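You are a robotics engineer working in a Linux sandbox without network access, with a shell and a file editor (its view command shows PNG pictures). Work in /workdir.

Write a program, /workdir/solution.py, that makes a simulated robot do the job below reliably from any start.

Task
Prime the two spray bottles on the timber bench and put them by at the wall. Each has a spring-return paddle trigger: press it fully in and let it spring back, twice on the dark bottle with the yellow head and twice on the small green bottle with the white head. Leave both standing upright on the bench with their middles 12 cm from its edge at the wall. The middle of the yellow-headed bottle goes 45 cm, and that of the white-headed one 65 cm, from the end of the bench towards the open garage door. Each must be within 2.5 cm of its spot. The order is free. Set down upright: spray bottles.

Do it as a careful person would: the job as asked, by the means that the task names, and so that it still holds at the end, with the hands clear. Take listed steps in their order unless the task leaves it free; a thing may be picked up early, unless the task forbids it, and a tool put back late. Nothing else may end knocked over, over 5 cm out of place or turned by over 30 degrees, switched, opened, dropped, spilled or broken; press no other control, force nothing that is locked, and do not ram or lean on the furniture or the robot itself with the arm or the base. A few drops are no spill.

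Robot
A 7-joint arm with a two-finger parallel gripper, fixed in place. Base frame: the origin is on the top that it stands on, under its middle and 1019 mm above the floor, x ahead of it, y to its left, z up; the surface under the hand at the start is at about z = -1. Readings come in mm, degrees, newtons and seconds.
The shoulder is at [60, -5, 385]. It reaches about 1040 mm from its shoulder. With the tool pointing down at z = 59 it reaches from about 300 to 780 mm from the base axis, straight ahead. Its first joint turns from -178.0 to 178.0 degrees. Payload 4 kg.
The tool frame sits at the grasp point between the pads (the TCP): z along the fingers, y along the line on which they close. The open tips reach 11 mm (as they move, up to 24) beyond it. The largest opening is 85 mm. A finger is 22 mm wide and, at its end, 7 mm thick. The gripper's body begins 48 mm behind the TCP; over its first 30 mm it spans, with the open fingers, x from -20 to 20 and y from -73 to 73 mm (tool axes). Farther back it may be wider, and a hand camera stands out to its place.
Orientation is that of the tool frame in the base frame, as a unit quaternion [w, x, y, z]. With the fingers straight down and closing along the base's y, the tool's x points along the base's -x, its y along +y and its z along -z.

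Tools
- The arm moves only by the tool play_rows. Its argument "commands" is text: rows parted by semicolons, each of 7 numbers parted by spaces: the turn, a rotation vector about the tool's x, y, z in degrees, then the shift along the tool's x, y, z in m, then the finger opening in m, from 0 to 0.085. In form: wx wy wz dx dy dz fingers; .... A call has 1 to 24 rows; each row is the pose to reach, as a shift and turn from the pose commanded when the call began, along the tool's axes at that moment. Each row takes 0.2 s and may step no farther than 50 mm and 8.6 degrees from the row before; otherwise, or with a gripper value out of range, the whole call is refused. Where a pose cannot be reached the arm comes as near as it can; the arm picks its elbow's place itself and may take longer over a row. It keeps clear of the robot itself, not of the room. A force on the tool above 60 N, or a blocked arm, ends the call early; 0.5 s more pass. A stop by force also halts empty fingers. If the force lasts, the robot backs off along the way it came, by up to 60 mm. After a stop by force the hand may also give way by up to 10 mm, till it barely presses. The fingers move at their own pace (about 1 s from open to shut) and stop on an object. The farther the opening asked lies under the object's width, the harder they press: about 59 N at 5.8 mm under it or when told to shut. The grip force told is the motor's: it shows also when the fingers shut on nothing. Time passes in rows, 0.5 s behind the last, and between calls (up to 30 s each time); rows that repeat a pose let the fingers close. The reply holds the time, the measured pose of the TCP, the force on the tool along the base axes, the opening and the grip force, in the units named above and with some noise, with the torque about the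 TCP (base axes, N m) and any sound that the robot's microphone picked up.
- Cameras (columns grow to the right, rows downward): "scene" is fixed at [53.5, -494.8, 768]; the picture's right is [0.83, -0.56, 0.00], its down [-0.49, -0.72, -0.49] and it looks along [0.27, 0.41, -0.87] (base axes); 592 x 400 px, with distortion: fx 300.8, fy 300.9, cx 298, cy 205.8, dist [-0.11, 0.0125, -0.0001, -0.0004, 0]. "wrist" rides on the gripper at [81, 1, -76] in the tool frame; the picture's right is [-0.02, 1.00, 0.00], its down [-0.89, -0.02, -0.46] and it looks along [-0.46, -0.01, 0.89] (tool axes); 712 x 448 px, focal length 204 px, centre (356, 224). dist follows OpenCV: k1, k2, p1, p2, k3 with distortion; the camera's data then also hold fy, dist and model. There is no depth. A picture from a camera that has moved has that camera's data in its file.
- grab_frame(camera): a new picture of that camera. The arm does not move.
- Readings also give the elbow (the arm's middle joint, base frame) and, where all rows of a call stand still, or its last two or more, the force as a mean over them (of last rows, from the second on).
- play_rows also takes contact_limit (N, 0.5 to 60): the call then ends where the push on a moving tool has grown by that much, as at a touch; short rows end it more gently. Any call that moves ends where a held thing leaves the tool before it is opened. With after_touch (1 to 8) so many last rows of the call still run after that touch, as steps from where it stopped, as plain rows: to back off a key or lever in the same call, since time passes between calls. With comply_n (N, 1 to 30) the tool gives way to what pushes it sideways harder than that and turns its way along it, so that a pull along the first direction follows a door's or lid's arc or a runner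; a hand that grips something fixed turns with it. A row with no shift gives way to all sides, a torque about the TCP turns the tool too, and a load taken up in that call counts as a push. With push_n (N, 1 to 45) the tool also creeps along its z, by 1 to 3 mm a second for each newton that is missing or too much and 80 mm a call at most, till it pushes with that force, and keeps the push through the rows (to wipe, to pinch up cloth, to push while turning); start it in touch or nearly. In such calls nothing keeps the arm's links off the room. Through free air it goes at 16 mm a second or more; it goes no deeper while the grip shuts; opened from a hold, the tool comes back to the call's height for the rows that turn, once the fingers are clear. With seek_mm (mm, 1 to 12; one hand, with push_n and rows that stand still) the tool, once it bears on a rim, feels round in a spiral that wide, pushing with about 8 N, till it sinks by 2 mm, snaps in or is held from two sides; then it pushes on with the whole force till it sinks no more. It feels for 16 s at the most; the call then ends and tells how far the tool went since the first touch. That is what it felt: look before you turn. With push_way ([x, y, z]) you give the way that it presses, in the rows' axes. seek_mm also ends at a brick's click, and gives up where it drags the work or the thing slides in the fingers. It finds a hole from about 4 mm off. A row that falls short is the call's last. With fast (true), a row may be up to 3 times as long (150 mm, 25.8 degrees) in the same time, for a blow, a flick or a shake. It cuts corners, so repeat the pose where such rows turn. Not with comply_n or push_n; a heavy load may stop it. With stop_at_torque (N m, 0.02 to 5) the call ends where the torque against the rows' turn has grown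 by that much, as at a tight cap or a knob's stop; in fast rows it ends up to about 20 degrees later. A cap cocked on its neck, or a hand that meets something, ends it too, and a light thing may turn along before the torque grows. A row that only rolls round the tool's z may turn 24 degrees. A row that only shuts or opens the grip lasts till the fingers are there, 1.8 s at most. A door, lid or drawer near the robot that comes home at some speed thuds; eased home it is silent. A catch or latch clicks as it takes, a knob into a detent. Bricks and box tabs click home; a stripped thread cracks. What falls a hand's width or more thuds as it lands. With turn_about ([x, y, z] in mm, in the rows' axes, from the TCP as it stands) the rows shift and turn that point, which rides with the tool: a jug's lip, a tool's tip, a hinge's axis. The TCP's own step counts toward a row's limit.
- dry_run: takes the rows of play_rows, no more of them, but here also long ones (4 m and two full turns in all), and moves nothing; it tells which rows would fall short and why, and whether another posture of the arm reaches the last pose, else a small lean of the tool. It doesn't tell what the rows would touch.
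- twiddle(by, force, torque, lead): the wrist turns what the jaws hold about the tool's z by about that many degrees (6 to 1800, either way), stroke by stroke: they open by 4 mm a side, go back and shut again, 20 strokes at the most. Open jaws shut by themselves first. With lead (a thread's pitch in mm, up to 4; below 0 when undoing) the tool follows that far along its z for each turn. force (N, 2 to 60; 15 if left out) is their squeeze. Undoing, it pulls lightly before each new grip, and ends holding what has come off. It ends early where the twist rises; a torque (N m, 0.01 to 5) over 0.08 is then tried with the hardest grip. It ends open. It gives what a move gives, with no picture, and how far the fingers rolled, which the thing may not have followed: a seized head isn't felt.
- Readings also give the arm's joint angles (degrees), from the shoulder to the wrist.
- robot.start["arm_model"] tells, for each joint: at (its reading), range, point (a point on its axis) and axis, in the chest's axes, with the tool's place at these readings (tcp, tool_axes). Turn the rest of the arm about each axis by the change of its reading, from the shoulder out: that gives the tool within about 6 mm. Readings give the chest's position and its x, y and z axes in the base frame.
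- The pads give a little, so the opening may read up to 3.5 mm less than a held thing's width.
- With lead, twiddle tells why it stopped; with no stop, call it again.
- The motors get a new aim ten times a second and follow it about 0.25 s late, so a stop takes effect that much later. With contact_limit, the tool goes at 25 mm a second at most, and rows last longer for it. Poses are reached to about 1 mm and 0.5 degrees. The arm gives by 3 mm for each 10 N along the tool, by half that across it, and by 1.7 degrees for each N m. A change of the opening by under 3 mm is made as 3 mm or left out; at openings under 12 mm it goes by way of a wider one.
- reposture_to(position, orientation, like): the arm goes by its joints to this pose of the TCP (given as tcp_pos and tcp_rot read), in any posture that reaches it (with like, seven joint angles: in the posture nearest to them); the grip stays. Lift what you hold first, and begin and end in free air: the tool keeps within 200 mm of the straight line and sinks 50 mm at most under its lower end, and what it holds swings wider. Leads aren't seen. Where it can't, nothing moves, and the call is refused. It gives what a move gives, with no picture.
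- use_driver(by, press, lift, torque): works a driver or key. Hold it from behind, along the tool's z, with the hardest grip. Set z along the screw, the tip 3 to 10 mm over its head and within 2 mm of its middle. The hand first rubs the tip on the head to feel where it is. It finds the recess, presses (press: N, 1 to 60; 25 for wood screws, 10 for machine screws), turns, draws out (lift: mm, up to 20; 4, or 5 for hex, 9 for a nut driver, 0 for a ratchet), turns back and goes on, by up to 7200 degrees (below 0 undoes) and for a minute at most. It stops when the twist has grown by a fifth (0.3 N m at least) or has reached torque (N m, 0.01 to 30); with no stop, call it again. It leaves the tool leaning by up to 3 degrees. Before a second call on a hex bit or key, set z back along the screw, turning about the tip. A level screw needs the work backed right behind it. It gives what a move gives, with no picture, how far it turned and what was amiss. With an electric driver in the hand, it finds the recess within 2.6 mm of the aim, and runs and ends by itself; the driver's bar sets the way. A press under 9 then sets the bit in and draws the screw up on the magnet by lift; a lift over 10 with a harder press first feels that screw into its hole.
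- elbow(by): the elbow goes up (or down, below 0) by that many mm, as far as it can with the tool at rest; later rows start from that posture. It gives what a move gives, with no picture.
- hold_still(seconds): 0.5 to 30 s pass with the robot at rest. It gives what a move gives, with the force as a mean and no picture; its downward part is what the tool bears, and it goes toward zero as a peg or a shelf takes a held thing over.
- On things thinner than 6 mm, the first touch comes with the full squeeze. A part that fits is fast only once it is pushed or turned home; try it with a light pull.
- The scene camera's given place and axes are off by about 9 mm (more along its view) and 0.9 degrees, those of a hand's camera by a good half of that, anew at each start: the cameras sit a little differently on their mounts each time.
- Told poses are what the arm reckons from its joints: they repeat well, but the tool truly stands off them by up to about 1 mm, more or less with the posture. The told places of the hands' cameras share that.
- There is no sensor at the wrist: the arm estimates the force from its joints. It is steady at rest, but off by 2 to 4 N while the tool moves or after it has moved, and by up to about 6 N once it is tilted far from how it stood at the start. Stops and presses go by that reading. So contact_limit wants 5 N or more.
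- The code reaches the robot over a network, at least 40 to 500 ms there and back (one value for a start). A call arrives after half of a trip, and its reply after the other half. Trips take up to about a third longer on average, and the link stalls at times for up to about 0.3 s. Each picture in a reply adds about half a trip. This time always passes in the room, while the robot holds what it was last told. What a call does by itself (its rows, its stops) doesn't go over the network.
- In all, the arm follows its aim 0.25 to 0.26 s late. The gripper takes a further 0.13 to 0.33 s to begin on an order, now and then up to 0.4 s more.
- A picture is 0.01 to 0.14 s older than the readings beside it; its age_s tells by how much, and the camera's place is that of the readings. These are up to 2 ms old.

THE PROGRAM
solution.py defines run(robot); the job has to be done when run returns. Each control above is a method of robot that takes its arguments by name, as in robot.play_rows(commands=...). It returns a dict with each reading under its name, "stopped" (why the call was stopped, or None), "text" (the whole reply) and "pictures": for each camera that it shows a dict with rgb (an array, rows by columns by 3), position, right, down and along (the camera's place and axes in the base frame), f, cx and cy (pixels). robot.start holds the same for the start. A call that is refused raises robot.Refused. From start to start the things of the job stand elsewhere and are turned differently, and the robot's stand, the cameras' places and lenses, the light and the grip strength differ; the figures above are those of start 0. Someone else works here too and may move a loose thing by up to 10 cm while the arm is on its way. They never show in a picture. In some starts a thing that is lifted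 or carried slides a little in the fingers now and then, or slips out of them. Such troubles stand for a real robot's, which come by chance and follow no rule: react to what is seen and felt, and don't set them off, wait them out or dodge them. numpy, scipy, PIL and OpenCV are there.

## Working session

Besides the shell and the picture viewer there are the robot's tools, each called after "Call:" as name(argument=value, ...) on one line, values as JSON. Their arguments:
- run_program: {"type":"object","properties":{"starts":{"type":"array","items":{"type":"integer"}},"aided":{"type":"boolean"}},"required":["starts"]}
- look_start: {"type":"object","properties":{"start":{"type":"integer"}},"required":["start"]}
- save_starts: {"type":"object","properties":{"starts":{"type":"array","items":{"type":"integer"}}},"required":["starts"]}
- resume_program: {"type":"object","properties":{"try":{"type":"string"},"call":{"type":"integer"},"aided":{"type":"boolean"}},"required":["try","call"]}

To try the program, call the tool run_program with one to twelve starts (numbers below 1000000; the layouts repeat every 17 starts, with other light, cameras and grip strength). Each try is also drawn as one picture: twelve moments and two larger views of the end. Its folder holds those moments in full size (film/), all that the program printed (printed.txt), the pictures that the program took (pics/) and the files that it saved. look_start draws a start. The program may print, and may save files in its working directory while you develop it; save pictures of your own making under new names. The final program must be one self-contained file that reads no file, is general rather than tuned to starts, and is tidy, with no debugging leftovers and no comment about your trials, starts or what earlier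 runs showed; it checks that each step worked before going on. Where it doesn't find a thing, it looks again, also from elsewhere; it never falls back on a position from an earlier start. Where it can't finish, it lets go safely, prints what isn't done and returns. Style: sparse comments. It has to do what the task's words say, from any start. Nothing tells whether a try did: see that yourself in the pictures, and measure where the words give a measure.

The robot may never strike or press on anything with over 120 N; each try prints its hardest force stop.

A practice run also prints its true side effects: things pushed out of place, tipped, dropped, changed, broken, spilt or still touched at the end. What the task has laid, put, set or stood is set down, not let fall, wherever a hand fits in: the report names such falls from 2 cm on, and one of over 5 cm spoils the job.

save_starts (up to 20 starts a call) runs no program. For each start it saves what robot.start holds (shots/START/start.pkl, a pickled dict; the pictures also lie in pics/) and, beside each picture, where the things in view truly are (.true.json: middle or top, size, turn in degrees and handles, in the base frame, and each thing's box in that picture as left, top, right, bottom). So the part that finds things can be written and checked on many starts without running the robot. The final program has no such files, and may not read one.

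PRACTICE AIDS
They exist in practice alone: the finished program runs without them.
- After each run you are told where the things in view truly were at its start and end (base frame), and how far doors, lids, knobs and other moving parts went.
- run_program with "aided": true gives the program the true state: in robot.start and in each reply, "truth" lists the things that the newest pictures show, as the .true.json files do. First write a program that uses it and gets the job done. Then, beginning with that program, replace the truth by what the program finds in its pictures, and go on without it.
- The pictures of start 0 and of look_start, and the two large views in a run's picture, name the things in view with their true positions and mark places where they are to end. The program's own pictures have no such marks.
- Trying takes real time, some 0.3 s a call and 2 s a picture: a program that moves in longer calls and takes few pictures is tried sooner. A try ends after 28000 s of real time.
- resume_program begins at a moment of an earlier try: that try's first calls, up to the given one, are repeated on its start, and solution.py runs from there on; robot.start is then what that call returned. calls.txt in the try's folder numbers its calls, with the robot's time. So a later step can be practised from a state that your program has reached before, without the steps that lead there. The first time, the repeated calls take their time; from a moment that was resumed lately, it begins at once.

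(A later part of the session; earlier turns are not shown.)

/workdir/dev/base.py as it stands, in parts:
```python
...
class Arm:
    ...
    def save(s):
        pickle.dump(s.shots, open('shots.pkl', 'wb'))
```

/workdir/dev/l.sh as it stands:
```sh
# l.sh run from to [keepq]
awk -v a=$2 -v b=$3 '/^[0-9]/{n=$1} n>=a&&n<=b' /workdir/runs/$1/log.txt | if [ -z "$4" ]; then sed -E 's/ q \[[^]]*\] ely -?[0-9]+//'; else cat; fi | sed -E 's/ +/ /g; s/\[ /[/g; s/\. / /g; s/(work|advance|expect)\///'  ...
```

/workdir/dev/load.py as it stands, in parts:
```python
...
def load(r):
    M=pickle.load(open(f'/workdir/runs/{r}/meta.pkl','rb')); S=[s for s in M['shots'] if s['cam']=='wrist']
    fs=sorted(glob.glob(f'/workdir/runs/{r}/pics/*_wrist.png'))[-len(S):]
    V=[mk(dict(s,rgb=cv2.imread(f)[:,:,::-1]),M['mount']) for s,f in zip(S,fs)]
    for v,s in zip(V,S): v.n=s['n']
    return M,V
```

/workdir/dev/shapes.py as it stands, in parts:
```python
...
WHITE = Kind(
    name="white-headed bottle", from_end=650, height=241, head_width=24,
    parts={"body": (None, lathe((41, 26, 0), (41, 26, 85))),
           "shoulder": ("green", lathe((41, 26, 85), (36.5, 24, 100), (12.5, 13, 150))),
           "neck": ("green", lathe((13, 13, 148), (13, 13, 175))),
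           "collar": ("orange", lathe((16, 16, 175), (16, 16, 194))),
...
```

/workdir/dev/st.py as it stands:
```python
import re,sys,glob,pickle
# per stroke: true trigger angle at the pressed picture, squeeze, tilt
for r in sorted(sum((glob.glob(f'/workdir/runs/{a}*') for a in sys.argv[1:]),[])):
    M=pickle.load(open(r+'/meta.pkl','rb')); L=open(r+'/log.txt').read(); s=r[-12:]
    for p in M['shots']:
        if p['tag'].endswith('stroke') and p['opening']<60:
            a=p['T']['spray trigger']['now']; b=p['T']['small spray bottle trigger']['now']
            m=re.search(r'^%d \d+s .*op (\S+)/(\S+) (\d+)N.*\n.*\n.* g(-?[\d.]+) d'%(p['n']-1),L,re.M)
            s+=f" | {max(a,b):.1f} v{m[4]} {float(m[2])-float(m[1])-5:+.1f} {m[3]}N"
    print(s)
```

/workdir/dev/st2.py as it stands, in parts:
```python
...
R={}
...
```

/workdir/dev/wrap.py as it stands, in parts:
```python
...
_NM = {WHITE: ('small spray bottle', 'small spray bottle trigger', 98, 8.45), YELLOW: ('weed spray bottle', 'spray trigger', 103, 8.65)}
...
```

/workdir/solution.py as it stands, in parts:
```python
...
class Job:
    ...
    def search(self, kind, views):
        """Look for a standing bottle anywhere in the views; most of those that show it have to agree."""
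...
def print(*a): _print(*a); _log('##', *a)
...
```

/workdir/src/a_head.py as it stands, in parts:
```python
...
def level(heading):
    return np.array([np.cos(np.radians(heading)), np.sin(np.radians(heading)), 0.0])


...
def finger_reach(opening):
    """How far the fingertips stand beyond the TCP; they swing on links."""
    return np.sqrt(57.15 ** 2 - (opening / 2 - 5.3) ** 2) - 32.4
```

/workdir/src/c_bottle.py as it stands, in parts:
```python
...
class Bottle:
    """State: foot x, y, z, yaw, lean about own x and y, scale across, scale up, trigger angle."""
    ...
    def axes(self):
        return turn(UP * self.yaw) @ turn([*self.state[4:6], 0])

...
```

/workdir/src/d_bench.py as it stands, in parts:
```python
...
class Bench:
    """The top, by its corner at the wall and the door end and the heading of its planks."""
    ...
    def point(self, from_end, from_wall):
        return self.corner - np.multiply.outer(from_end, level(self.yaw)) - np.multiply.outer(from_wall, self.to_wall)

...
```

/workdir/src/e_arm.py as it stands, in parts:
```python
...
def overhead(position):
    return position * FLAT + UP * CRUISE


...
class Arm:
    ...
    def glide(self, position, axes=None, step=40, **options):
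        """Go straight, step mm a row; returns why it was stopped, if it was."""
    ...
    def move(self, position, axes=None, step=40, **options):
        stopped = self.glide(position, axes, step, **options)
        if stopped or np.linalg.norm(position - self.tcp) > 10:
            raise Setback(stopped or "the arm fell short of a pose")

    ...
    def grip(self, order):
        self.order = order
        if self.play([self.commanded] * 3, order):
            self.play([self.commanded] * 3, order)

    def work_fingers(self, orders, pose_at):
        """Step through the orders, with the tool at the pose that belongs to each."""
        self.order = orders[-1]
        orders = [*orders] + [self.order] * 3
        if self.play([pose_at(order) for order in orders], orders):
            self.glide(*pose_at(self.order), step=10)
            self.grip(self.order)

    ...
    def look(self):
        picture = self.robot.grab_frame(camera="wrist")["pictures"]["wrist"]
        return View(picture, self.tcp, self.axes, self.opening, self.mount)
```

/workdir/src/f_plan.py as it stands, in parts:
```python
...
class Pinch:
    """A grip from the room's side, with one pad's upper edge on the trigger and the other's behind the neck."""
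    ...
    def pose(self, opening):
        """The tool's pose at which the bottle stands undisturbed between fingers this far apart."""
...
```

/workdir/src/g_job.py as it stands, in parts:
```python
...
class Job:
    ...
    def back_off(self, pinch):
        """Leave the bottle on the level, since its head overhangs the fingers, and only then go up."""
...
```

```bash
cd /workdir && grep -n "prime" runs/025_start203/log.txt | head -2; sh dev/l.sh 025_start203 72 106 q | cut -c1-230; python3 dev/st.py 025
```

```text
119:75 108s work/prime [441  95 401] q [  9  13  14  97 -24  76 -74] ely 10 F [-0.5 -2.3 -0.5] op 85.0/85.2 0N  s[435 209 111] y5 t0 z-3 g-0 w[638 232 132] y-7 t0 z-3 g-0 
122:77 111s work/prime [439 115 153] q [-24  68   2 102 -60  81  -8] ely -160 F [-1.9 -0.6 -5.2] op 85.0/85.2 0N  s[435 209 111] y5 t0 z-3 g-0 w[638 232 132] y-7 t0 z-3 g-0 
72 102s carry/set_down [647 228 400] q [33 30 9 72 11 57 -38] ely 111 F [-0.8 -0.2 -1.8] op 57.0/56.7 0N s[435 209 111] y5 t0 z-3 g-0 w[638 232 132] y-7 t0 z-3 g-0 
73 105s locate [653 159 400] q [16 43 16 45 -21 92 -95] ely 75 F [-1 0.3 -1.9] op 57.0/56.7 0N s[435 209 111] y5 t0 z-3 g-0 w[638 232 132] y-7 t0 z-3 g-0 
 fit w [647 229.8 -6.6 -7.9 0 0 ] 0.942 1.005 g0.0 d [-0.2 1.4 -0.1] sup 0.94 err [1 -1.1 -2.9 -0.9 1 0.9]
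75 108s prime [441 95 401] q [9 13 14 97 -24 76 -74] ely 10 F [-0.5 -2.3 -0.5] op 85.0/85.2 0N s[435 209 111] y5 t0 z-3 g-0 w[638 232 132] y-7 t0 z-3 g-0 
 fit s [445.4 210 -3.8 4.6 0 0 ] 1.034 0.938 g0.0 d [-0 0.3 0 ] sup 0.84 err [1.7 0.3 -1.8 -0.4 0.3 -0.4]
77 111s prime [439 115 153] q [-24 68 2 102 -60 81 -8] ely -160 F [-1.9 -0.6 -5.2] op 85.0/85.2 0N s[435 209 111] y5 t0 z-3 g-0 w[638 232 132] y-7 t0 z-3 g-0 
 fit s [443.9 210.5 -3.7 5.5 0 0 ] 1.034 0.938 g0.0 d [-1.5 0.5 0.1] sup 0.87 0.94 err [0.2 0.7 -1.7 0.5 0.3 -0.4]
79 113s prime [436 158 154] q [-20 68 -1 105 -63 78 -7] ely -137 F [-2.1 0 -3.9] op 85.0/85.2 0N s[435 209 111] y5 t0 z-3 g-0 w[638 232 132] y-7 t0 z-3 g-0 
 fit s [443.8 211 -3.5 5.4 0 0 ] 1.034 0.938 g0.0 d [-0.1 0.5 0.2] sup 0.87 0.93 0.95 err [0.1 1.2 -1.5 0.4 0.3 -0.4]
81 115s prime [430 205 153] q [-16 68 -4 109 -68 73 -5] ely -112 F [-2.4 0.4 -5.2] op 85.0/85.2 0N s[435 209 111] y5 t0 z-3 g-0 w[638 232 132] y-7 t0 z-3 g-0 
 fit s [443.8 211.3 -3.3 5.4 0 0 ] 1.034 0.938 g0.0 d [0 0.2 0.2] sup 0.80 0.93 0.95 1.00 err [0.1 1.4 -1.3 0.4 0.3 -0.4]
83 117s prime/stroke [431 206 154] q [-16 67 -4 109 -69 73 -5] ely -110 F [-1.8 -1 -4.3] op 85.0/85.2 0N s[435 209 111] y5 t0 z-3 g-0 w[638 232 132] y-7 t0 z-3 g-0 
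84 118s prime/stroke [431 206 154] q [-16 67 -4 109 -69 73 -5] ely -110 F [-2 -0.9 -4.3] op 72.0/72.3 0N s[435 209 111] y5 t0 z-3 g-0 w[638 232 132] y-7 t0 z-3 g-0 
85 120s prime/stroke [431 206 153] q [-18 68 -5 111 -70 71 5] ely -123 F [-2.2 -0.3 -4.9] op 72.0/72.3 0N s[435 209 111] y5 t0 z-3 g-0 w[638 232 132] y-7 t0 z-3 g-0 
86 123s prime/stroke [439 204 153] q [-18 68 -6 110 -70 71 7] ely -125 F [-2.2 -0.2 -5 ] op 43.6/46.8 18N s[433 209 112] y9 t2 z-3 g20 w[638 232 132] y-7 t0 z-3 g-0 
 fit s [437.3 211.1 -3.7 6.9 0.4 2 ] 1.034 0.938 g19.3 d [0.9 -0.9 -0.5] sup 0.97 err [-0.4 0.6 -2.4 -2.1 0.3 -0.4]
 fit s [437.3 211.1 -3.7 6.9 0.4 2 ] 1.034 0.938 g19.2 d [0.9 -0.9 -0.5] sup 0.97 err [-0.4 0.7 -2.4 -2.1 0.3 -0.4]
 fit s [437.3 211.1 -3.7 6.9 0.4 2 ] 1.034 0.938 g19.2 d [0.9 -0.9 -0.5] sup 0.97 err [-0.4 0.6 -2.4 -2.1 0.3 -0.4]
88 127s prime/stroke [432 206 154] q [-18 68 -6 110 -70 71 5] ely -123 F [-1.9 -0.2 -4.5] op 72.0/72.0 0N s[433 211 111] y9 t0 z-3 g-0 w[638 232 132] y-7 t0 z-3 g-0 
89 129s prime/stroke [430 206 155] q [-16 67 -4 109 -69 73 -5] ely -112 F [-1.4 0.7 -5.3] op 72.0/72.0 0N s[433 211 111] y9 t0 z-3 g-0 w[638 232 132] y-7 t0 z-3 g-0 
90 131s prime/stroke [431 206 155] q [-16 67 -4 109 -68 73 -6] ely -113 F [-1.7 1.1 -5 ] op 85.0/84.9 0N s[433 211 111] y9 t0 z-3 g-0 w[638 232 132] y-7 t0 z-3 g-0 
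 fit s [441.8 214.1 -3.3 9.9 0 0 ] 1.034 0.938 g0.0 d [-2 2.8 0 ] sup 0.98 err [0.2 1.6 -1.3 0.9 0.3 -0.4]
 fit s [442.5 215 -3.3 10 0.3 -0.3] 1.034 0.938 g0.1 d [-0.2 -0.2 -0 ] sup 0.99 err [0.4 1.9 -1.3 1 0.3 -0.4]
 fit s [442.5 215 -3.3 9.9 0.3 -0.3] 1.034 0.938 g0.1 d [-0.2 -0.2 -0 ] sup 0.99 err [0.4 1.9 -1.3 0.9 0.3 -0.4]
 fit s [442.5 215 -3.4 10 0.3 -0.3] 1.034 0.938 g0.1 d [-0.2 -0.3 -0.1] sup 0.99 err [0.4 1.9 -1.4 1 0.3 -0.4]
92 133s prime/stroke [430 208 154] q [-15 68 -4 105 -64 75 -8] ely -103 F [-3.1 1.1 -4.8] op 85.0/84.9 0N s[433 211 111] y9 t0 z-3 g-0 w[638 232 132] y-7 t0 z-3 g-0 
93 135s prime/stroke [429 208 154] q [-15 68 -4 105 -64 75 -8] ely -103 F [-3 0.9 -4.9] op 72.0/72.0 0N s[433 211 111] y9 t0 z-3 g-0 w[638 232 132] y-7 t0 z-3 g-0 
94 137s prime/stroke [429 208 154] q [-16 68 -5 107 -66 73 1] ely -113 F [-2.5 0.5 -3.7] op 72.0/72.0 0N s[433 211 111] y9 t0 z-3 g-0 w[638 232 132] y-7 t0 z-3 g-0 
95 139s prime/stroke [438 206 152] q [-17 68 -6 106 -66 73 3] ely -117 F [-2.5 0.8 -3.7] op 43.6/46.5 17N s[431 209 112] y14 t3 z-3 g20 w[638 232 132] y-7 t0 z-3 g-0 
 fit s [433.2 211.7 -3.3 11.6 0.6 2.9] 1.034 0.938 g19.2 d [2.2 -2.3 -0.2] sup 0.99 err [-0.6 1 -2 -2.4 0.3 -0.4]
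 fit s [433.1 211.8 -3.3 11.7 0.6 2.9] 1.034 0.938 g19.2 d [2.2 -2.2 -0.3] sup 0.99 err [-0.6 1.1 -2 -2.3 0.3 -0.4]
 fit s [433.1 211.8 -3.3 11.6 0.6 2.9] 1.034 0.938 g19.1 d [2.2 -2.2 -0.2] sup 0.99 err [-0.6 1.1 -1.9 -2.4 0.3 -0.4]
97 144s prime/stroke [430 207 153] q [-16 68 -5 106 -66 73 0] ely -113 F [-3.2 -0.5 -4.4] op 72.0/72.0 0N s[430 210 111] y14 t0 z-3 g-0 w[638 232 132] y-7 t0 z-3 g-0 
98 145s prime/stroke [429 208 154] q [-15 68 -4 105 -65 74 -8] ely -103 F [-2.9 0.6 -3.4] op 72.0/72.0 0N s[430 211 111] y13 t0 z-3 g-0 w[638 232 132] y-7 t0 z-3 g-0 
99 147s prime/stroke [429 208 154] q [-15 68 -4 105 -65 74 -8] ely -103 F [-2.7 0.8 -3.2] op 85.0/85.2 0N s[429 210 111] y13 t0 z-3 g-0 w[638 232 132] y-7 t0 z-3 g-0 
 fit s [436.8 214.7 -3.2 14.2 0 0 ] 1.034 0.938 g0.0 d [-5 0.6 0.1] sup 0.98 err [-0.7 2.5 -1.1 1.2 0.3 -0.4]
 fit s [437.8 216.1 -3.2 14.2 0.4 -0.5] 1.034 0.938 g0.2 d [-0.3 -0.4 0 ] sup 0.99 err [-0.4 3 -1.2 1.2 0.3 -0.4]
 fit s [437.8 216.1 -3.2 14.2 0.4 -0.5] 1.034 0.938 g0.3 d [-0.3 -0.4 -0 ] sup 0.99 err [-0.4 3 -1.2 1.2 0.3 -0.4]
 fit s [437.7 215.9 -3.2 14.2 0.3 -0.4] 1.034 0.938 g0.2 d [-0.3 -0.4 -0 ] sup 0.99 err [-0.4 2.9 -1.2 1.2 0.3 -0.4]
101 149s prime/back_off [425 207 154] q [-14 68 -3 106 -65 75 -8] ely -101 F [-2.1 -0.6 -4.8] op 85.0/85.2 0N s[429 210 111] y13 t0 z-3 g-0 w[638 232 132] y-7 t0 z-3 g-0 
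102 151s prime/back_off [447 120 154] q [-21 68 1 97 -56 84 -12] ely -146 F [-1.9 0.3 -4.5] op 85.0/85.2 0N s[429 210 111] y13 t0 z-3 g-0 w[638 232 132] y-7 t0 z-3 g-0 
103 154s prime/back_off [452 101 400] q [10 16 14 92 -23 79 -66] ely 16 F [-1 -0.2 -2.8] op 85.0/85.2 0N s[429 210 111] y13 t0 z-3 g-0 w[638 232 132] y-7 t0 z-3 g-0 
104 155s locate [442 145 400] q [24 12 14 95 -14 72 -97] ely 33 F [-0.5 -1.6 -1.2] op 85.0/85.2 0N s[429 210 111] y13 t0 z-3 g-0 w[638 232 132] y-7 t0 z-3 g-0 
 fit s [438.8 211.6 -3.2 13.1 0 0 ] 1.034 0.938 g0.0 d [2 -3 -0.] sup 0.84 err [1.3 -0.3 -1.2 0.1 0.3 -0.4]
106 159s locate [442 164 400] q [23 13 -1 93 2 71 -25] ely 33 F [-0.3 -2 -0.7] op 85.0/85.2 0N s[429 210 111] y13 t0 z-3 g-0 w[638 232 132] y-7 t0 z-3 g-0 
025_start203 | 20.0 v19.3 -1.8 18N | 20.0 v19.2 -2.1 17N | 24.0 v26.6 -0.6 30N | 24.0 v26.5 -0.6 29N
```

```bash
cd /workdir && cat > dev/probe.py <<'E'
def run(robot):
    print(robot.start["text"][:900])
    r = robot.grab_frame(camera="wrist")
    tr = r.get("truth")
    for t in (tr['things'] if isinstance(tr, dict) else tr or []):
        if t['name'].startswith('small'): print(t)
E
cp dev/probe.py solution.py
```

```text
(no output)
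```

Call:
resume_program(try="024_start203", call=94, aided=true)

```text
start 203: the program ran to its end; ended at 138 s after 1 calls; force stops 0; side effects: the hand isn't clear of plant mister trigger; plant mister trigger was not taken as far as it goes; picture: runs/026_start203/film.png
truly, at the start (base frame, mm): spray trigger middle [741.0, 125.0, 213.0], turned to -0.0 degrees (shut 0.0, open 24.0); small spray bottle trigger middle [488.0, -19.0, 179.0], turned to -0.0 degrees (shut 0.0, open 20.0); weed spray bottle middle [771.0, 116.0, 132.0], turned -16.0 degrees; timber bench top top [407.0, 48.0, -3.0], turned 5.0 degrees; small spray bottle middle [519.0, -17.0, 111.0], turned 5.0 degrees; sander switch middle [696.0, -116.0, 117.0], slid to 0.0 (shut 0.0, open 12.0); orbital sander middle [753.0, -70.0, 75.0], turned -3.0 degrees; sander pad middle [705.0, -67.0, 4.0], turned to 0.0 degrees (shut 0.0, open 360.0)
truly, at the end (base frame, mm): small spray bottle trigger middle [402.0, 209.0, 179.0], turned to -0.0 degrees (shut 0.0, open 20.0); weed spray bottle middle [638.0, 229.0, 132.0], turned -7.0 degrees; timber bench top top [407.0, 48.0, -3.0], turned 5.0 degrees; small spray bottle middle [434.0, 213.0, 111.0], turned 8.0 degrees; orbital sander middle [753.0, -70.0, 75.0], turned -3.0 degrees; sander pad middle [705.0, -67.0, 4.0], turned to 0.0 degrees (shut 0.0, open 360.0); sander switch middle [696.0, -116.0, 117.0], slid to 0.0 (shut 0.0, open 12.0)
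truly, parts that move: spray trigger turns from 0 (shut) to 24 (open) degrees: -0 at the start, -0 to -0 on the way, -0 at the end; small spray bottle trigger turns from 0 (shut) to 20 (open) degrees: -0 at the start, -0 to 20 on the way, -0 at the end; sander switch slides from 0 (shut) to 12 (open) mm: 0 at the start, 0 to 0 on the way, 0 at the end; sander pad turns from 0 (shut) to 360 (open) degrees: 0 at the start, 0 to 0 on the way, 0 at the end
time: 137.4
tcp_pos: [429.4, 208.9, 154.5]
tcp_rot: [-0.434, 0.627, -0.488, -0.425]
wrist_force: [-2.3, 1.0, -4.8]
moment: [0.57, 0.16, -0.15]
opening: 72.3
finger_force: 0.0
joint angles: [-15.9, 67.3, -4.9, 108.1, -67.4, 72.3, 1.4]
elbow: [432.1, -111.9, 546.9]
joints allow a turn about the tool's z of: [180.0, -280.0]
chest position: [-0.1, 0.1, 384.8]
chest axes: [[1.0, 0.0, 0.0], [0.0, 1.0, 0.0], [0.0, 0.0, 1.0]]
{'name': 'small spray bottle trigger', 'centre': [402.0, 209.0, 179.0], 'handles': [[396.0, 208.0, 174.0]], 'moves': 'turns', 'axis': [0.13, -0.99, 0.0], 'pivot': [407.0, 210.0, 202.0], 'now': -0.0, 'shut_open': [0.0, 20.0]}
{'name': 'small spray bottle', 'centre': [434.0, 213.0, 111.0], 'size': [101.0, 53.0, 227.0], 'yaw': 8.0, 'tilt': 0, 'foot_top_z': [-3.0, 224.0]}
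```

Call:
resume_program(try="024_start203", call=95, aided=true)

```text
start 203: the program ran to its end; ended at 140 s after 1 calls; force stops 0; side effects: plant mister is still touched; picture: runs/027_start203/film.png
truly, at the start (base frame, mm): spray trigger middle [741.0, 125.0, 213.0], turned to -0.0 degrees (shut 0.0, open 24.0); small spray bottle trigger middle [488.0, -19.0, 179.0], turned to -0.0 degrees (shut 0.0, open 20.0); weed spray bottle middle [771.0, 116.0, 132.0], turned -16.0 degrees; timber bench top top [407.0, 48.0, -3.0], turned 5.0 degrees; small spray bottle middle [519.0, -17.0, 111.0], turned 5.0 degrees; sander switch middle [696.0, -116.0, 117.0], slid to 0.0 (shut 0.0, open 12.0); orbital sander middle [753.0, -70.0, 75.0], turned -3.0 degrees; sander pad middle [705.0, -67.0, 4.0], turned to 0.0 degrees (shut 0.0, open 360.0)
truly, at the end (base frame, mm): small spray bottle trigger middle [401.0, 204.0, 188.0], turned to -0.0 degrees (shut 0.0, open 20.0); weed spray bottle middle [638.0, 229.0, 132.0], turned -7.0 degrees; timber bench top top [407.0, 48.0, -3.0], turned 5.0 degrees; small spray bottle middle [423.0, 207.0, 116.0], turned 14.0 degrees; orbital sander middle [753.0, -70.0, 75.0], turned -3.0 degrees; sander pad middle [705.0, -67.0, 4.0], turned to 0.0 degrees (shut 0.0, open 360.0); sander switch middle [696.0, -116.0, 117.0], slid to 0.0 (shut 0.0, open 12.0)
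truly, parts that move: spray trigger turns from 0 (shut) to 24 (open) degrees: -0 at the start, -0 to -0 on the way, -0 at the end; small spray bottle trigger turns from 0 (shut) to 20 (open) degrees: -0 at the start, -0 to -0 on the way, -0 at the end; sander switch slides from 0 (shut) to 12 (open) mm: 0 at the start, 0 to 0 on the way, 0 at the end; sander pad turns from 0 (shut) to 360 (open) degrees: 0 at the start, 0 to 0 on the way, 0 at the end
time: 139.9
tcp_pos: [437.9, 207.4, 154.8]
tcp_rot: [-0.451, 0.637, -0.469, -0.414]
wrist_force: [-4.0, 0.3, -4.2]
mean force: [-3.4, -0.09, -3.63]
moment: [0.63, 0.26, -0.32]
opening: 43.2
finger_force: 0.1
joint angles: [-16.5, 67.9, -5.6, 106.7, -67.1, 72.7, 3.7]
elbow: [431.9, -116.1, 543.1]
joints allow a turn about the tool's z of: [180.0, -280.0]
chest position: [-0.1, 0.1, 384.8]
chest axes: [[1.0, 0.0, 0.0], [0.0, 1.0, 0.0], [0.0, 0.0, 1.0]]
heard: click
stopped in row 9: the held thing left the tool; the commanded pose is now the measured one
{'name': 'small spray bottle trigger', 'centre': [402.0, 206.0, 188.0], 'handles': [[394.0, 204.0, 184.0]], 'moves': 'turns', 'axis': [0.24, -0.97, 0.04], 'pivot': [409.0, 209.0, 210.0], 'now': -0.0, 'shut_open': [0.0, 20.0]}
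{'name': 'small spray bottle', 'centre': [423.0, 208.0, 116.0], 'size': [101.0, 53.0, 227.0], 'yaw': 14.0, 'tilt': 9, 'foot_top_z': [-5.0, 236.0]}
```

```bash
cd /workdir && cp /tmp/solution_024.py solution.py && cat dev/x2.py; cat dev/st2.py; cat > dev/st3.py <<'E'
import re,sys,glob,pickle,os,numpy as np
sys.path.insert(0,'/workdir')
# per stroke: true tilt, yaw change, squeeze, pad edge's distance below the pivot (nominal mm)
def reach(o): return np.sqrt(57.15 ** 2 - (o / 2 - 5.3) ** 2) - 32.4
which=sys.argv[1]
nm,tn,H,pz={'s':('small spray bottle','small spray bottle trigger',241,218),'w':('weed spray bottle','spray trigger',270,243)}[which]
for r in sorted(sum((glob.glob(f'/workdir/runs/{a}*') for a in sys.argv[2:]),[])):
    if not os.path.exists(r+'/meta.pkl'): continue
    M=pickle.load(open(r+'/meta.pkl','rb')); L=open(r+'/log.txt').read(); s=r.split('/')[-1].ljust(13); prev=None
    for p in M['shots']:
        if p['tag'].endswith('stroke') and p['opening']<60 and p['T'][tn]['now']>3:
            m=re.search(r'^%d \d+s .*op (\S+)/(\S+) (\d+)N'%(p['n']-1),L,re.M)
            t=p['T'][nm]; sc=t['size'][2]/H; R=p['R']; piv=np.array(p['T'][tn]['pivot'])
            e=[p['p']+R@[-11,sg*p['opening']/2,reach(p['opening'])-17] for sg in(1,-1)]
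            e=min(e,key=lambda q:np.linalg.norm((q-piv)[:2]))
            s+=f" | g{p['T'][tn]['now']:.1f} tilt{t['tilt']} dyaw{t['yaw']-prev['T'][nm]['yaw']:+.0f} {m[3]}N lever {np.linalg.norm(e-piv)/sc:.1f} dz{t['centre'][2]-prev['T'][nm]['centre'][2]:+.0f}"
        prev=p
    print(s, M['T'][nm]['size'])
E
python3 dev/st3.py s 018 019 020 021 022 023 025
```

```text
def _truth(kind):
    n,tn,L,ax=_NM[kind]; t=_T[n]; s=t['size'][0]/L
    f=np.array(t['centre'])+level(t['yaw'])*ax*s; f[2]=t['foot_top_z'][0]
    return Bottle(kind,np.r_[f,t['yaw'],0,0,s,t['size'][2]/kind.height,0])
def _run(robot):
    job=Job(robot); arm=job.arm; robot.grab_frame(camera='scene'); arm.look(); bench=Bench(np.zeros(3),0.)
    for kind,trials in TRIALS:
        n,tn,_,_=_NM[kind]
        for front,rear,dz in trials:
            b=_truth(kind); k2=replace(kind,press_at=(front[0],0,front[1]),back_at=(rear[0],0,rear[1]))
            pinch=Pinch(bench,Bottle(k2,b.state+np.r_[0,0,dz,np.zeros(6)]))
            if arm.tcp[2]>300:
                arm.order=85; arm.move(overhead(pinch.tcp-pinch.inward*110),pinch.axes_overhead); arm.move(pinch.tcp-pinch.inward*90,pinch.axes); arm.look()
            loose,late=pinch.relaxed+9,pinch.pressed+5
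            steps=np.linspace(loose,late,int((loose-late)/3.2)+1)
            arm.glide(*pinch.pose(loose),step=10); arm.grip(loose); n0=arm.squeeze
            arm.work_fingers([*steps[1:],pinch.pressed-5],pinch.pose)
            t=_T[n]; b1=_truth(kind)
            s=f"{n[0]} {front[1]} {rear[1]} dz{dz} {n0:.0f}N | {arm.opening-pinch.pressed:.1f} {arm.squeeze:.0f}N g{_T[tn]['now']} t{t['tilt']} {((b1.foot-b.foot)@b.axes).round()} Fz{robot.last['wrist_force'][2]:.0f}"
            arm.work_fingers(steps[::-1].repeat(2),pinch.pose)
            s+=f" | t{_T[n]['tilt']}"
            arm.grip(85)
            b2=_truth(kind); print(s,'walk',((b2.foot-b.foot)@b.axes)[:2].round(),b2.yaw-b.yaw,_T[n]['tilt'])
            if _T[n]['tilt']>2: arm.look(); robot.grab_frame(camera='scene'); return
        job.back_off(Pinch(bench,_truth(kind)))
def Y(f,r): return (-52.5+(f-192.5)*0.313,f),(14.5,r)
W=((-44.4,174),(16,183))
TRIALS=[(YELLOW,[(*Y(f,r),dz) for f,r in ((201,205),(202,205)) for dz in (0,2,-2,4,-4)]),(WHITE,[(*W,dz) for dz in (0,3,-3,-5,5,-7)])]
import re,sys,glob,numpy as np
R={}
for r in sorted(sum((glob.glob(f'/workdir/runs/{a}*') for a in sys.argv[1:]),[])):
    L=open(r+'/log.txt').read()
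    for m in re.finditer(r'pic \d+ (prime/stroke|expect/confirm) .*\n((?: +fit .*\n){3,4})',L):
        F=[(np.nan_to_num(float(s.split()[0])),float(g),k) for k,g,s in re.findall(r'fit (\w) .* g(-?[\d.]+) d .* sup (\S+)',m[2])][-3:]
        s,g,k=max(F); sw=20 if k=='s' else 24; pressed=m[1]=='prime/stroke'
        wrong=max([a for a,b,_ in F if (b/sw<0.5)==pressed],default=0)
        R.setdefault((k,pressed),[]).append((g/sw,s,s-wrong))
for k,v in R.items(): v=np.array(v); print(k,len(v),v.min(0).round(2),v.mean(0).round(2),v.max(0).round(2))
018_start103  [100.0, 53.0, 243.0]
019_start3    [99.0, 52.0, 231.0]
020_start101  | g20.0 tilt1 dyaw+1 28N lever 46.8 dz+0 | g20.0 tilt1 dyaw+1 29N lever 46.4 dz+0 [101.0, 53.0, 227.0]
020_start104  | g20.0 tilt0 dyaw+0 25N lever 46.4 dz+0 | g20.0 tilt0 dyaw+0 31N lever 46.0 dz+0 [98.0, 51.0, 224.0]
020_start105  | g20.0 tilt0 dyaw-1 32N lever 46.0 dz+0 | g20.0 tilt0 dyaw+0 32N lever 45.4 dz+0 [99.0, 52.0, 231.0]
020_start106  | g20.0 tilt0 dyaw+0 21N lever 45.1 dz+0 | g20.0 tilt0 dyaw+0 21N lever 45.5 dz+0 [106.0, 56.0, 225.0]
020_start107  | g20.0 tilt0 dyaw+0 16N lever 45.8 dz+0 | g20.0 tilt0 dyaw+0 16N lever 45.8 dz+0 [104.0, 54.0, 211.0]
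020_start108  | g20.0 tilt1 dyaw+0 45N lever 45.0 dz+0 | g20.0 tilt1 dyaw+1 38N lever 46.3 dz+1 [102.0, 54.0, 221.0]
020_start109  | g20.0 tilt0 dyaw+0 19N lever 44.2 dz+0 | g20.0 tilt0 dyaw+0 20N lever 43.8 dz+0 [98.0, 51.0, 241.0]
020_start110  | g20.0 tilt0 dyaw+1 42N lever 48.1 dz+0 | g20.0 tilt1 dyaw+0 42N lever 48.7 dz+0 [100.0, 53.0, 216.0]
021_start109  | g20.0 tilt0 dyaw+0 19N lever 44.6 dz+0 | g20.0 tilt0 dyaw+0 19N lever 44.5 dz+1 [98.0, 51.0, 241.0]
021_start111  | g20.0 tilt0 dyaw+1 55N lever 44.4 dz+0 | g20.0 tilt0 dyaw+0 51N lever 43.9 dz+0 [92.0, 48.0, 223.0]
021_start112  | g20.0 tilt0 dyaw+0 46N lever 43.9 dz+0 | g20.0 tilt1 dyaw+0 52N lever 44.8 dz+1 [100.0, 52.0, 242.0]
021_start113  | g20.0 tilt0 dyaw+0 25N lever 45.1 dz+0 | g20.0 tilt0 dyaw+0 25N lever 44.9 dz+0 [100.0, 52.0, 230.0]
021_start114  | g20.0 tilt0 dyaw-1 36N lever 45.6 dz+0 | g20.0 tilt1 dyaw-1 36N lever 44.8 dz+0 [103.0, 54.0, 234.0]
021_start115  | g20.0 tilt0 dyaw+1 21N lever 45.3 dz+0 | g20.0 tilt0 dyaw+1 22N lever 45.8 dz+0 [102.0, 54.0, 235.0]
021_start116  | g20.0 tilt0 dyaw+0 30N lever 45.4 dz+0 | g20.0 tilt1 dyaw-1 36N lever 45.2 dz+1 [100.0, 52.0, 212.0]
021_start117  | g20.0 tilt0 dyaw+0 46N lever 45.6 dz+0 | g20.0 tilt0 dyaw+0 45N lever 46.1 dz+0 [103.0, 54.0, 231.0]
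022_start115  | g20.0 tilt1 dyaw+3 19N lever 46.7 dz+1 | g20.0 tilt1 dyaw+1 19N lever 47.1 dz+0 [102.0, 54.0, 235.0]
022_start118  | g20.0 tilt1 dyaw+0 75N lever 43.8 dz+0 | g20.0 tilt0 dyaw+0 76N lever 43.5 dz+0 [101.0, 53.0, 227.0]
022_start119  | g20.0 tilt1 dyaw-1 33N lever 44.6 dz+0 | g20.0 tilt0 dyaw-1 25N lever 45.7 dz+0 [100.0, 52.0, 238.0]
022_start120  | g20.0 tilt0 dyaw+0 31N lever 45.3 dz+0 | g20.0 tilt0 dyaw+0 25N lever 46.0 dz+0 [100.0, 53.0, 243.0]
022_start123  | g20.0 tilt0 dyaw+0 39N lever 46.0 dz+0 | g20.0 tilt0 dyaw+1 41N lever 45.3 dz+0 [106.0, 56.0, 225.0]
022_start129  | g20.0 tilt0 dyaw-1 44N lever 44.1 dz+0 | g20.0 tilt0 dyaw+0 45N lever 44.0 dz+1 [100.0, 52.0, 242.0]
023_start115  | g20.0 tilt1 dyaw+1 21N lever 46.8 dz+0 | g20.0 tilt1 dyaw+3 20N lever 46.5 dz+1 [102.0, 54.0, 235.0]
023_start122  | g20.0 tilt0 dyaw+0 67N lever 46.0 dz+0 | g20.0 tilt0 dyaw-1 46N lever 45.9 dz+0 [99.0, 52.0, 231.0]
023_start132  | g20.0 tilt0 dyaw+0 38N lever 45.9 dz+0 | g20.0 tilt0 dyaw+1 40N lever 45.7 dz+0 [102.0, 54.0, 235.0]
023_start133  | g20.0 tilt0 dyaw+0 28N lever 45.3 dz+0 | g20.0 tilt1 dyaw+0 30N lever 44.5 dz+1 [100.0, 52.0, 212.0]
023_start134  | g20.0 tilt0 dyaw+0 76N lever 44.7 dz+0 | g20.0 tilt0 dyaw-1 76N lever 44.5 dz+0 [103.0, 54.0, 231.0]
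023_start149  | g20.0 tilt1 dyaw+0 32N lever 45.8 dz+0 | g20.0 tilt0 dyaw+1 32N lever 45.0 dz+0 [102.0, 54.0, 235.0]
025_start203  | g20.0 tilt2 dyaw+4 18N lever 50.2 dz+1 | g20.0 tilt3 dyaw+5 17N lever 51.3 dz+1 [101.0, 53.0, 227.0]
```

```bash
cd /workdir && cat dev/build.py; cat > dev/x2.py <<'E'
def _truth(kind):
    n,tn,L,ax=_NM[kind]; t=_T[n]; s=t['size'][0]/L
    f=np.array(t['centre'])+level(t['yaw'])*ax*s; f[2]=t['foot_top_z'][0]
    return Bottle(kind,np.r_[f,t['yaw'],0,0,s,t['size'][2]/kind.height,0])
def _heard(robot): return [l for l in robot.last['text'].split('\n') if l.startswith(('heard','stopped'))]
def _run(robot):
    job=Job(robot); arm=job.arm; robot.grab_frame(camera='scene'); arm.look(); bench=Bench(np.zeros(3),0.)
    for kind,trials in TRIALS:
        n,tn,_,_=_NM[kind]
        for front,rear,dz,pitch in trials:
            b=_truth(kind); k2=replace(kind,press_at=(front[0],0,front[1]),back_at=(rear[0],0,rear[1]),press_pitch=pitch)
            pinch=Pinch(bench,Bottle(k2,b.state+np.r_[0,0,dz,np.zeros(6)]))
            if arm.tcp[2]>300:
                arm.order=85; arm.move(overhead(pinch.tcp-pinch.inward*110),pinch.axes_overhead); arm.move(pinch.tcp-pinch.inward*90,pinch.axes); arm.look()
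            loose,late=pinch.relaxed+9,pinch.pressed+5
            steps=np.linspace(loose,late,int((loose-late)/3.2)+1)
            arm.grip(loose); arm.glide(*pinch.pose(loose),step=10); t0=_T[n]['tilt']
            arm.work_fingers([*steps[1:],pinch.pressed-5],pinch.pose); h=_heard(robot)
            arm.look()
            t=_T[n]; b1=_truth(kind)
            piv=np.array(_T[tn]['pivot'])
            e=min([arm.tcp+arm.axes@[-11,sg*arm.opening/2,finger_reach(arm.opening)-17] for sg in(1,-1)],key=lambda q:np.linalg.norm((q-piv)[:2]))
            s=f"{n[0]} {front[1]} {rear[1]} dz{dz} p{pitch} t{t0} | {arm.opening-pinch.pressed:.1f} {arm.squeeze:.0f}N g{_T[tn]['now']} t{t['tilt']} lev {np.linalg.norm(e-piv)/b.state[7]:.1f} {h}"
            if arm.squeeze<2: print(s); return
            arm.work_fingers(steps[::-1].repeat(2),pinch.pose)
            s+=f" | t{_T[n]['tilt']} {_heard(robot)}"
            arm.look()
            b2=_truth(kind); print(s,'walk',((b2.foot-b.foot)@b.axes)[:2].round(),b2.yaw-b.yaw,_T[n]['tilt'])
            if _T[n]['tilt']>3: arm.look(); robot.grab_frame(camera='scene'); return
        arm.grip(85)
        job.back_off(Pinch(bench,_truth(kind)))
def Y(f,r): return (-52.5+(f-192.5)*0.313,f),(14.5,r)
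def W(f,r): return (np.interp(f,(167,187,217),(-43.5,-46,-39.5)),f),(16,r)
TRIALS=[(WHITE,[(*W(f,r),dz,p) for f,r,dz,p in ((174,183,0,15),(174,183,2,15),(174,183,4,15),(174,183,6,15),(174,185,2,15),(174,187,1,15),(177,183,2,15),(174,183,2,7),(174,186,2,7),(188,188,1,15),(188,188,-1,15),(188,188,3,15),(186,188,0,15))])]
E
python3 dev/build.py wrap x2
```

```text
import glob,sys
s=''.join(open(f).read() for f in sorted(glob.glob('/workdir/src/*.py'))).replace('#SHAPES\n',open('/workdir/dev/shapes.py').read())
for f in sys.argv[1:]: s+=open(f'/workdir/dev/{f}.py').read()
open('/workdir/solution.py','w').write(s); compile(s,'s','exec'); print(len(s.splitlines()),'lines')
1194 lines
```

Call:
resume_program(try="024_start203", call=82, aided=true)

```text
start 203: the program ran to its end; ended at 253 s after 84 calls; force stops 0; side effects: none; picture: runs/028_start203/film.png
truly, at the start (base frame, mm): spray trigger middle [741.0, 125.0, 213.0], turned to -0.0 degrees (shut 0.0, open 24.0); small spray bottle trigger middle [488.0, -19.0, 179.0], turned to -0.0 degrees (shut 0.0, open 20.0); weed spray bottle middle [771.0, 116.0, 132.0], turned -16.0 degrees; timber bench top top [407.0, 48.0, -3.0], turned 5.0 degrees; small spray bottle middle [519.0, -17.0, 111.0], turned 5.0 degrees; sander switch middle [696.0, -116.0, 117.0], slid to 0.0 (shut 0.0, open 12.0); orbital sander middle [753.0, -70.0, 75.0], turned -3.0 degrees; sander pad middle [705.0, -67.0, 4.0], turned to 0.0 degrees (shut 0.0, open 360.0)
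truly, at the end (base frame, mm): spray trigger middle [606.0, 233.0, 213.0], turned to -0.0 degrees (shut 0.0, open 24.0); small spray bottle trigger middle [405.0, 215.0, 179.0], turned to -0.0 degrees (shut 0.0, open 20.0); weed spray bottle middle [638.0, 229.0, 132.0], turned -7.0 degrees; timber bench top top [407.0, 48.0, -3.0], turned 5.0 degrees; small spray bottle middle [434.0, 227.0, 111.0], turned 23.0 degrees; sander switch middle [696.0, -116.0, 117.0], slid to 0.0 (shut 0.0, open 12.0)
truly, parts that move: spray trigger turns from 0 (shut) to 24 (open) degrees: -0 at the start, -0 to -0 on the way, -0 at the end; small spray bottle trigger turns from 0 (shut) to 20 (open) degrees: -0 at the start, -0 to 20 on the way, -0 at the end; sander switch slides from 0 (shut) to 12 (open) mm: 0 at the start, 0 to 0 on the way, 0 at the end; sander pad turns from 0 (shut) to 360 (open) degrees: 0 at the start, 0 to 0 on the way, 0 at the end
s 174 183 dz0 p15 t0 | -1.3 21N g20.0 t2 lev 48.0 ['heard: click'] | t0 [] walk [-3.  3.] 3.0 0
s 174 183 dz2 p15 t0 | -0.4 29N g20.0 t2 lev 47.1 ['heard: click'] | t0 ['heard: click'] walk [1. 4.] 2.0 0
s 174 183 dz4 p15 t0 | 0.8 42N g20.0 t3 lev 44.7 ['heard: click'] | t0 [] walk [-2.  1.] 2.0 0
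s 174 183 dz6 p15 t0 | 1.7 42N g20.0 t3 lev 43.8 ['heard: click'] | t0 ['heard: click'] walk [1. 3.] 2.0 0
s 174 185 dz2 p15 t0 | 0.1 30N g20.0 t2 lev 46.7 ['heard: click'] | t0 [] walk [3. 2.] 2.0 0
s 174 187 dz1 p15 t0 | -0.9 29N g20.0 t1 lev 46.3 ['heard: click'] | t1 ['heard: click'] walk [6. 2.] 2.0 1
s 177 183 dz2 p15 t0 | -1.0 29N g20.0 t4 lev 46.4 ['heard: click'] | t0 [] walk [-4.  2.] 4.0 0
s 174 183 dz2 p7 t0 | 0.5 36N g20.0 t1 lev 45.7 ['heard: click'] | t0 [] walk [2. 1.] -1.0 0
s 174 186 dz2 p7 t0 | 1.1 43N g20.0 t0 lev 44.6 ['heard: click'] | t0 ['heard: click'] walk [1. 0.] -1.0 0
s 188 188 dz1 p15 t0 | 0.9 37N g20.0 t0 lev 30.4 ['heard: click'] | t0 [] walk [ 1. -0.] 0.0 0
s 188 188 dz-1 p15 t0 | 0.6 37N g20.0 t0 lev 32.9 ['heard: click'] | t0 [] walk [-0. -1.] 0.0 0
s 188 188 dz3 p15 t0 | 0.9 44N g20.0 t0 lev 28.8 ['heard: click'] | t0 [] walk [ 1. -0.] 0.0 0
s 186 188 dz0 p15 t0 | -2.5 12N g19.9 t5 lev 40.7 ['heard: click'] | t0 [] walk [-5.  2.] 3.0 0
calls 84 pics 28 cpu 1
```

```bash
cd /workdir && for r in 023_start115 020_start107 020_start109 023_start134 020_start106 021_start111; do echo $r $(grep -m1 "prime/stroke" runs/$r/log.txt | cut -c1-30); done
python3 - <<'E'
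s=open('dev/x2.py').read()
s=s[:s.index('TRIALS=[')]+'''TRIALS=[(WHITE,[(*W(f,r),dz,p) for f,r,p,dzs in ((190,190,15,(0,-2,2,-4,4)),(176,188,15,(0,-3,3)),(176,188,9,(0,-3,3))) for dz in dzs])]
'''
s=s.replace("""            arm.work_fingers([*steps[1:],pinch.pressed-5],pinch.pose); h=_heard(robot)
""","""            if dz==0: arm.work_fingers([*steps[1:]],pinch.pose); arm.look(); print('   mid',arm.squeeze,round(arm.opening-arm.order,1),_T[tn]['now']); arm.work_fingers([pinch.pressed-5],pinch.pose)
            else: arm.work_fingers([*steps[1:],pinch.pressed-5],pinch.pose)
            h=_heard(robot)
""")
s=s.replace("t0=_T[n]['tilt']","arm.look(); t0=_T[n]['tilt']")
open('dev/x2.py','w').write(s)
E
python3 dev/build.py wrap x2; grep -n "grab_frame" runs/023_start115/calls.txt | sed -n 20,45p | tr '\n' ';'
```

```text
023_start115 88 142s prime/stroke [417 215
020_start107 80 126s prime/stroke [472 171
020_start109 104 167s prime/stroke [360 218
023_start134 82 139s prime/stroke [399 213
020_start106 78 118s prime/stroke [408 186
021_start111 76 110s prime/stroke [435 201
1196 lines
62:62 101.9 s grab_frame;64:64 105.3 s grab_frame;67:67 109.4 s grab_frame;69:69 111.1 s grab_frame;71:71 112.8 s grab_frame;73:73 114.5 s grab_frame;75:75 116.2 s grab_frame;77:77 118.7 s grab_frame;82:82 129.6 s grab_frame;84:84 132.7 s grab_frame;86:86 136.0 s grab_frame;88:88 137.8 s grab_frame;90:90 140.2 s grab_frame;95:95 148.7 s grab_frame;99:99 156.4 s grab_frame;104:104 165.2 s grab_frame;108:108 173.7 s grab_frame;113:113 181.2 s grab_frame;115:115 183.7 s grab_frame;117:117 186.9 s grab_frame;119:119 188.6 s grab_frame;121:121 190.8 s grab_frame;126:126 198.7 s grab_frame;130:130 206.9 s grab_frame;135:135 214.9 s grab_frame;139:139 223.6 s grab_frame;
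```

Call:
resume_program(try="024_start203", call=82, aided=true)

```text
start 203: the program ran to its end; ended at 237 s after 89 calls; force stops 0; side effects: plant mister tipped; plant mister was dropped, not set down; small spray bottle was let fall 14 cm into its place; picture: runs/029_start203/film.png
truly, at the start (base frame, mm): spray trigger middle [741.0, 125.0, 213.0], turned to -0.0 degrees (shut 0.0, open 24.0); small spray bottle trigger middle [488.0, -19.0, 179.0], turned to -0.0 degrees (shut 0.0, open 20.0); weed spray bottle middle [771.0, 116.0, 132.0], turned -16.0 degrees; timber bench top top [407.0, 48.0, -3.0], turned 5.0 degrees; small spray bottle middle [519.0, -17.0, 111.0], turned 5.0 degrees; sander switch middle [696.0, -116.0, 117.0], slid to 0.0 (shut 0.0, open 12.0); orbital sander middle [753.0, -70.0, 75.0], turned -3.0 degrees; sander pad middle [705.0, -67.0, 4.0], turned to 0.0 degrees (shut 0.0, open 360.0)
truly, at the end (base frame, mm): spray trigger middle [606.0, 233.0, 213.0], turned to -0.0 degrees (shut 0.0, open 24.0); small spray bottle trigger middle [348.0, 223.0, 14.0], turned to -0.0 degrees (shut 0.0, open 20.0); weed spray bottle middle [638.0, 229.0, 132.0], turned -7.0 degrees; timber bench top top [407.0, 48.0, -3.0], turned 5.0 degrees; small spray bottle middle [423.0, 224.0, 20.0], turned 67.0 degrees; sander switch middle [696.0, -116.0, 117.0], slid to 0.0 (shut 0.0, open 12.0)
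truly, parts that move: spray trigger turns from 0 (shut) to 24 (open) degrees: -0 at the start, -0 to -0 on the way, -0 at the end; small spray bottle trigger turns from 0 (shut) to 20 (open) degrees: -0 at the start, -0 to 20 on the way, -0 at the end; sander switch slides from 0 (shut) to 12 (open) mm: 0 at the start, 0 to 0 on the way, 0 at the end; sander pad turns from 0 (shut) to 360 (open) degrees: 0 at the start, 0 to 0 on the way, 0 at the end
   mid 12.7 0.2 11.0
s 190 190 dz0 p15 t0 | 0.7 38N g20.0 t0 lev 30.5 ['heard: click'] | t0 [] walk [0. 1.] -1.0 0
s 190 190 dz-2 p15 t0 | 0.4 37N g20.0 t0 lev 33.2 ['heard: click'] | t0 [] walk [-0.  0.] 1.0 0
s 190 190 dz2 p15 t0 | 1.3 44N g20.0 t0 lev 28.4 ['heard: click'] | t1 [] walk [ 1. -0.] -1.0 1
s 190 190 dz-4 p15 t0 | -2.9 12N g19.0 t6 lev 41.7 ['heard: click'] | t3 [] walk [-6.  2.] 3.0 3
s 190 190 dz4 p15 t1 | 1.6 44N g20.0 t1 lev 26.5 ['heard: click'] | t1 [] walk [ 5. -1.] 3.0 1
   mid 9.0 1.2 11.7
s 176 188 dz0 p15 t0 | -0.4 28N g20.0 t1 lev 45.7 [] | t0 ['heard: click'] walk [5. 1.] 1.0 0
s 176 188 dz-3 p15 t0 | -1.9 16N g20.0 t1 lev 47.9 ['heard: click'] | t0 [] walk [4. 1.] 2.0 0
s 176 188 dz3 p15 t0 | 1.7 45N g20.0 t1 lev 41.0 ['heard: click'] | t0 [] walk [ 6. -0.] 1.0 0
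   mid 8.8 0.6 11.5
s 176 188 dz0 p9 t0 | 0.2 30N g20.0 t0 lev 43.5 [] | t0 [] walk [2. 0.] -1.0 0
s 176 188 dz-3 p9 t0 | -2.2 20N g20.0 t1 lev 48.8 ['heard: click'] | t0 [] walk [2. 1.] 0.0 0
s 176 188 dz3 p9 t0 | 1.7 45N g20.0 t0 lev 41.0 ['heard: click'] | t0 [] walk [2. 0.] -1.0 0
calls 89 pics 38 cpu 1
```

```bash
cd /workdir && tail -8 runs/029_start203/log.txt | cut -c1-220; ls runs/029_start203/pics/*wrist.png | tail -4; python3 - <<'E'
from PIL import Image, ImageDraw
import glob
fs=sorted(glob.glob('/workdir/runs/029_start203/pics/*wrist.png'))
print(len(fs))
sel=[fs[2],fs[4],fs[-2],fs[-1]]
im=Image.new('RGB',(1400,900))
for i,f in enumerate(sel):
    p=Image.open(f).convert('RGB').crop((160,223,510,448)).resize((700,450),Image.LANCZOS).point(lambda v:min(255,int(255*(v/255)**0.7)))
    ImageDraw.Draw(p).text((5,5),f[-14:],fill=(255,0,0))
    im.paste(p,((i%2)*700,(i//2)*450))
im.save('/workdir/dev/o.jpg',quality=90)
E
```

```text
84 229s  [453 214 161] q [-16  72  -7  97 -63  80  -2] ely -113 F [-2.1 -0.6 -4.5] op 72.5/73.2 0N  s[458 219 111] y12 t0 z-3 g-0 w[638 229 132] y-7 t0 z-3 g-0 
85 pic 37   s[458 219 111] y12 t0 z-3 g-0 w[638 229 132] y-7 t0 z-3 g-0
## s 176 188 dz3 p9 t0 | 1.7 45N g20.0 t0 lev 41.0 ['heard: click'] | t0 [] walk [2. 0.] -1.0 0
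86 231s  [453 214 160] q [-16  72  -7  97 -63  80  -2] ely -113 F [-3.4  0.7 -5.8] op 85.0/85.2 0N  s[465 216 111] y11 t1 z-3 g-0 w[638 229 132] y-7 t0 z-3 g-0 
87 232s back_off [460 216 161] q [-15  72  -7  96 -63  80  -4] ely -111 F [-3.5  0.4 -6.4] op 85.0/85.2 0N  s[473 216 111] y12 t2 z-3 g-0 w[638 229 132] y-7 t0 z-3 g-0 
88 235s back_off [478 127 161] q [-22  74  -2  87 -56  90  -7] ely -154 F [-2.5 -0.5 -4.8] op 85.0/85.2 0N  s[496 148 113] y1 t10 z-7 g-0 w[638 229 132] y-7 t0 z-3 g-0 
89 237s back_off [481 108 401] q [ 11  19  15  88 -25  79 -70] ely 22 F [-2.5 -2.  -1.8] op 85.0/85.2 0N  s[423 224  20] y67 t95 z-17 g-0 w[638 229 132] y-7 t0 z-3 g-0 
## calls 89 pics 38 cpu 1
runs/029_start203/pics/191_wrist.png
runs/029_start203/pics/195_wrist.png
runs/029_start203/pics/197_wrist.png
runs/029_start203/pics/199_wrist.png
38
```

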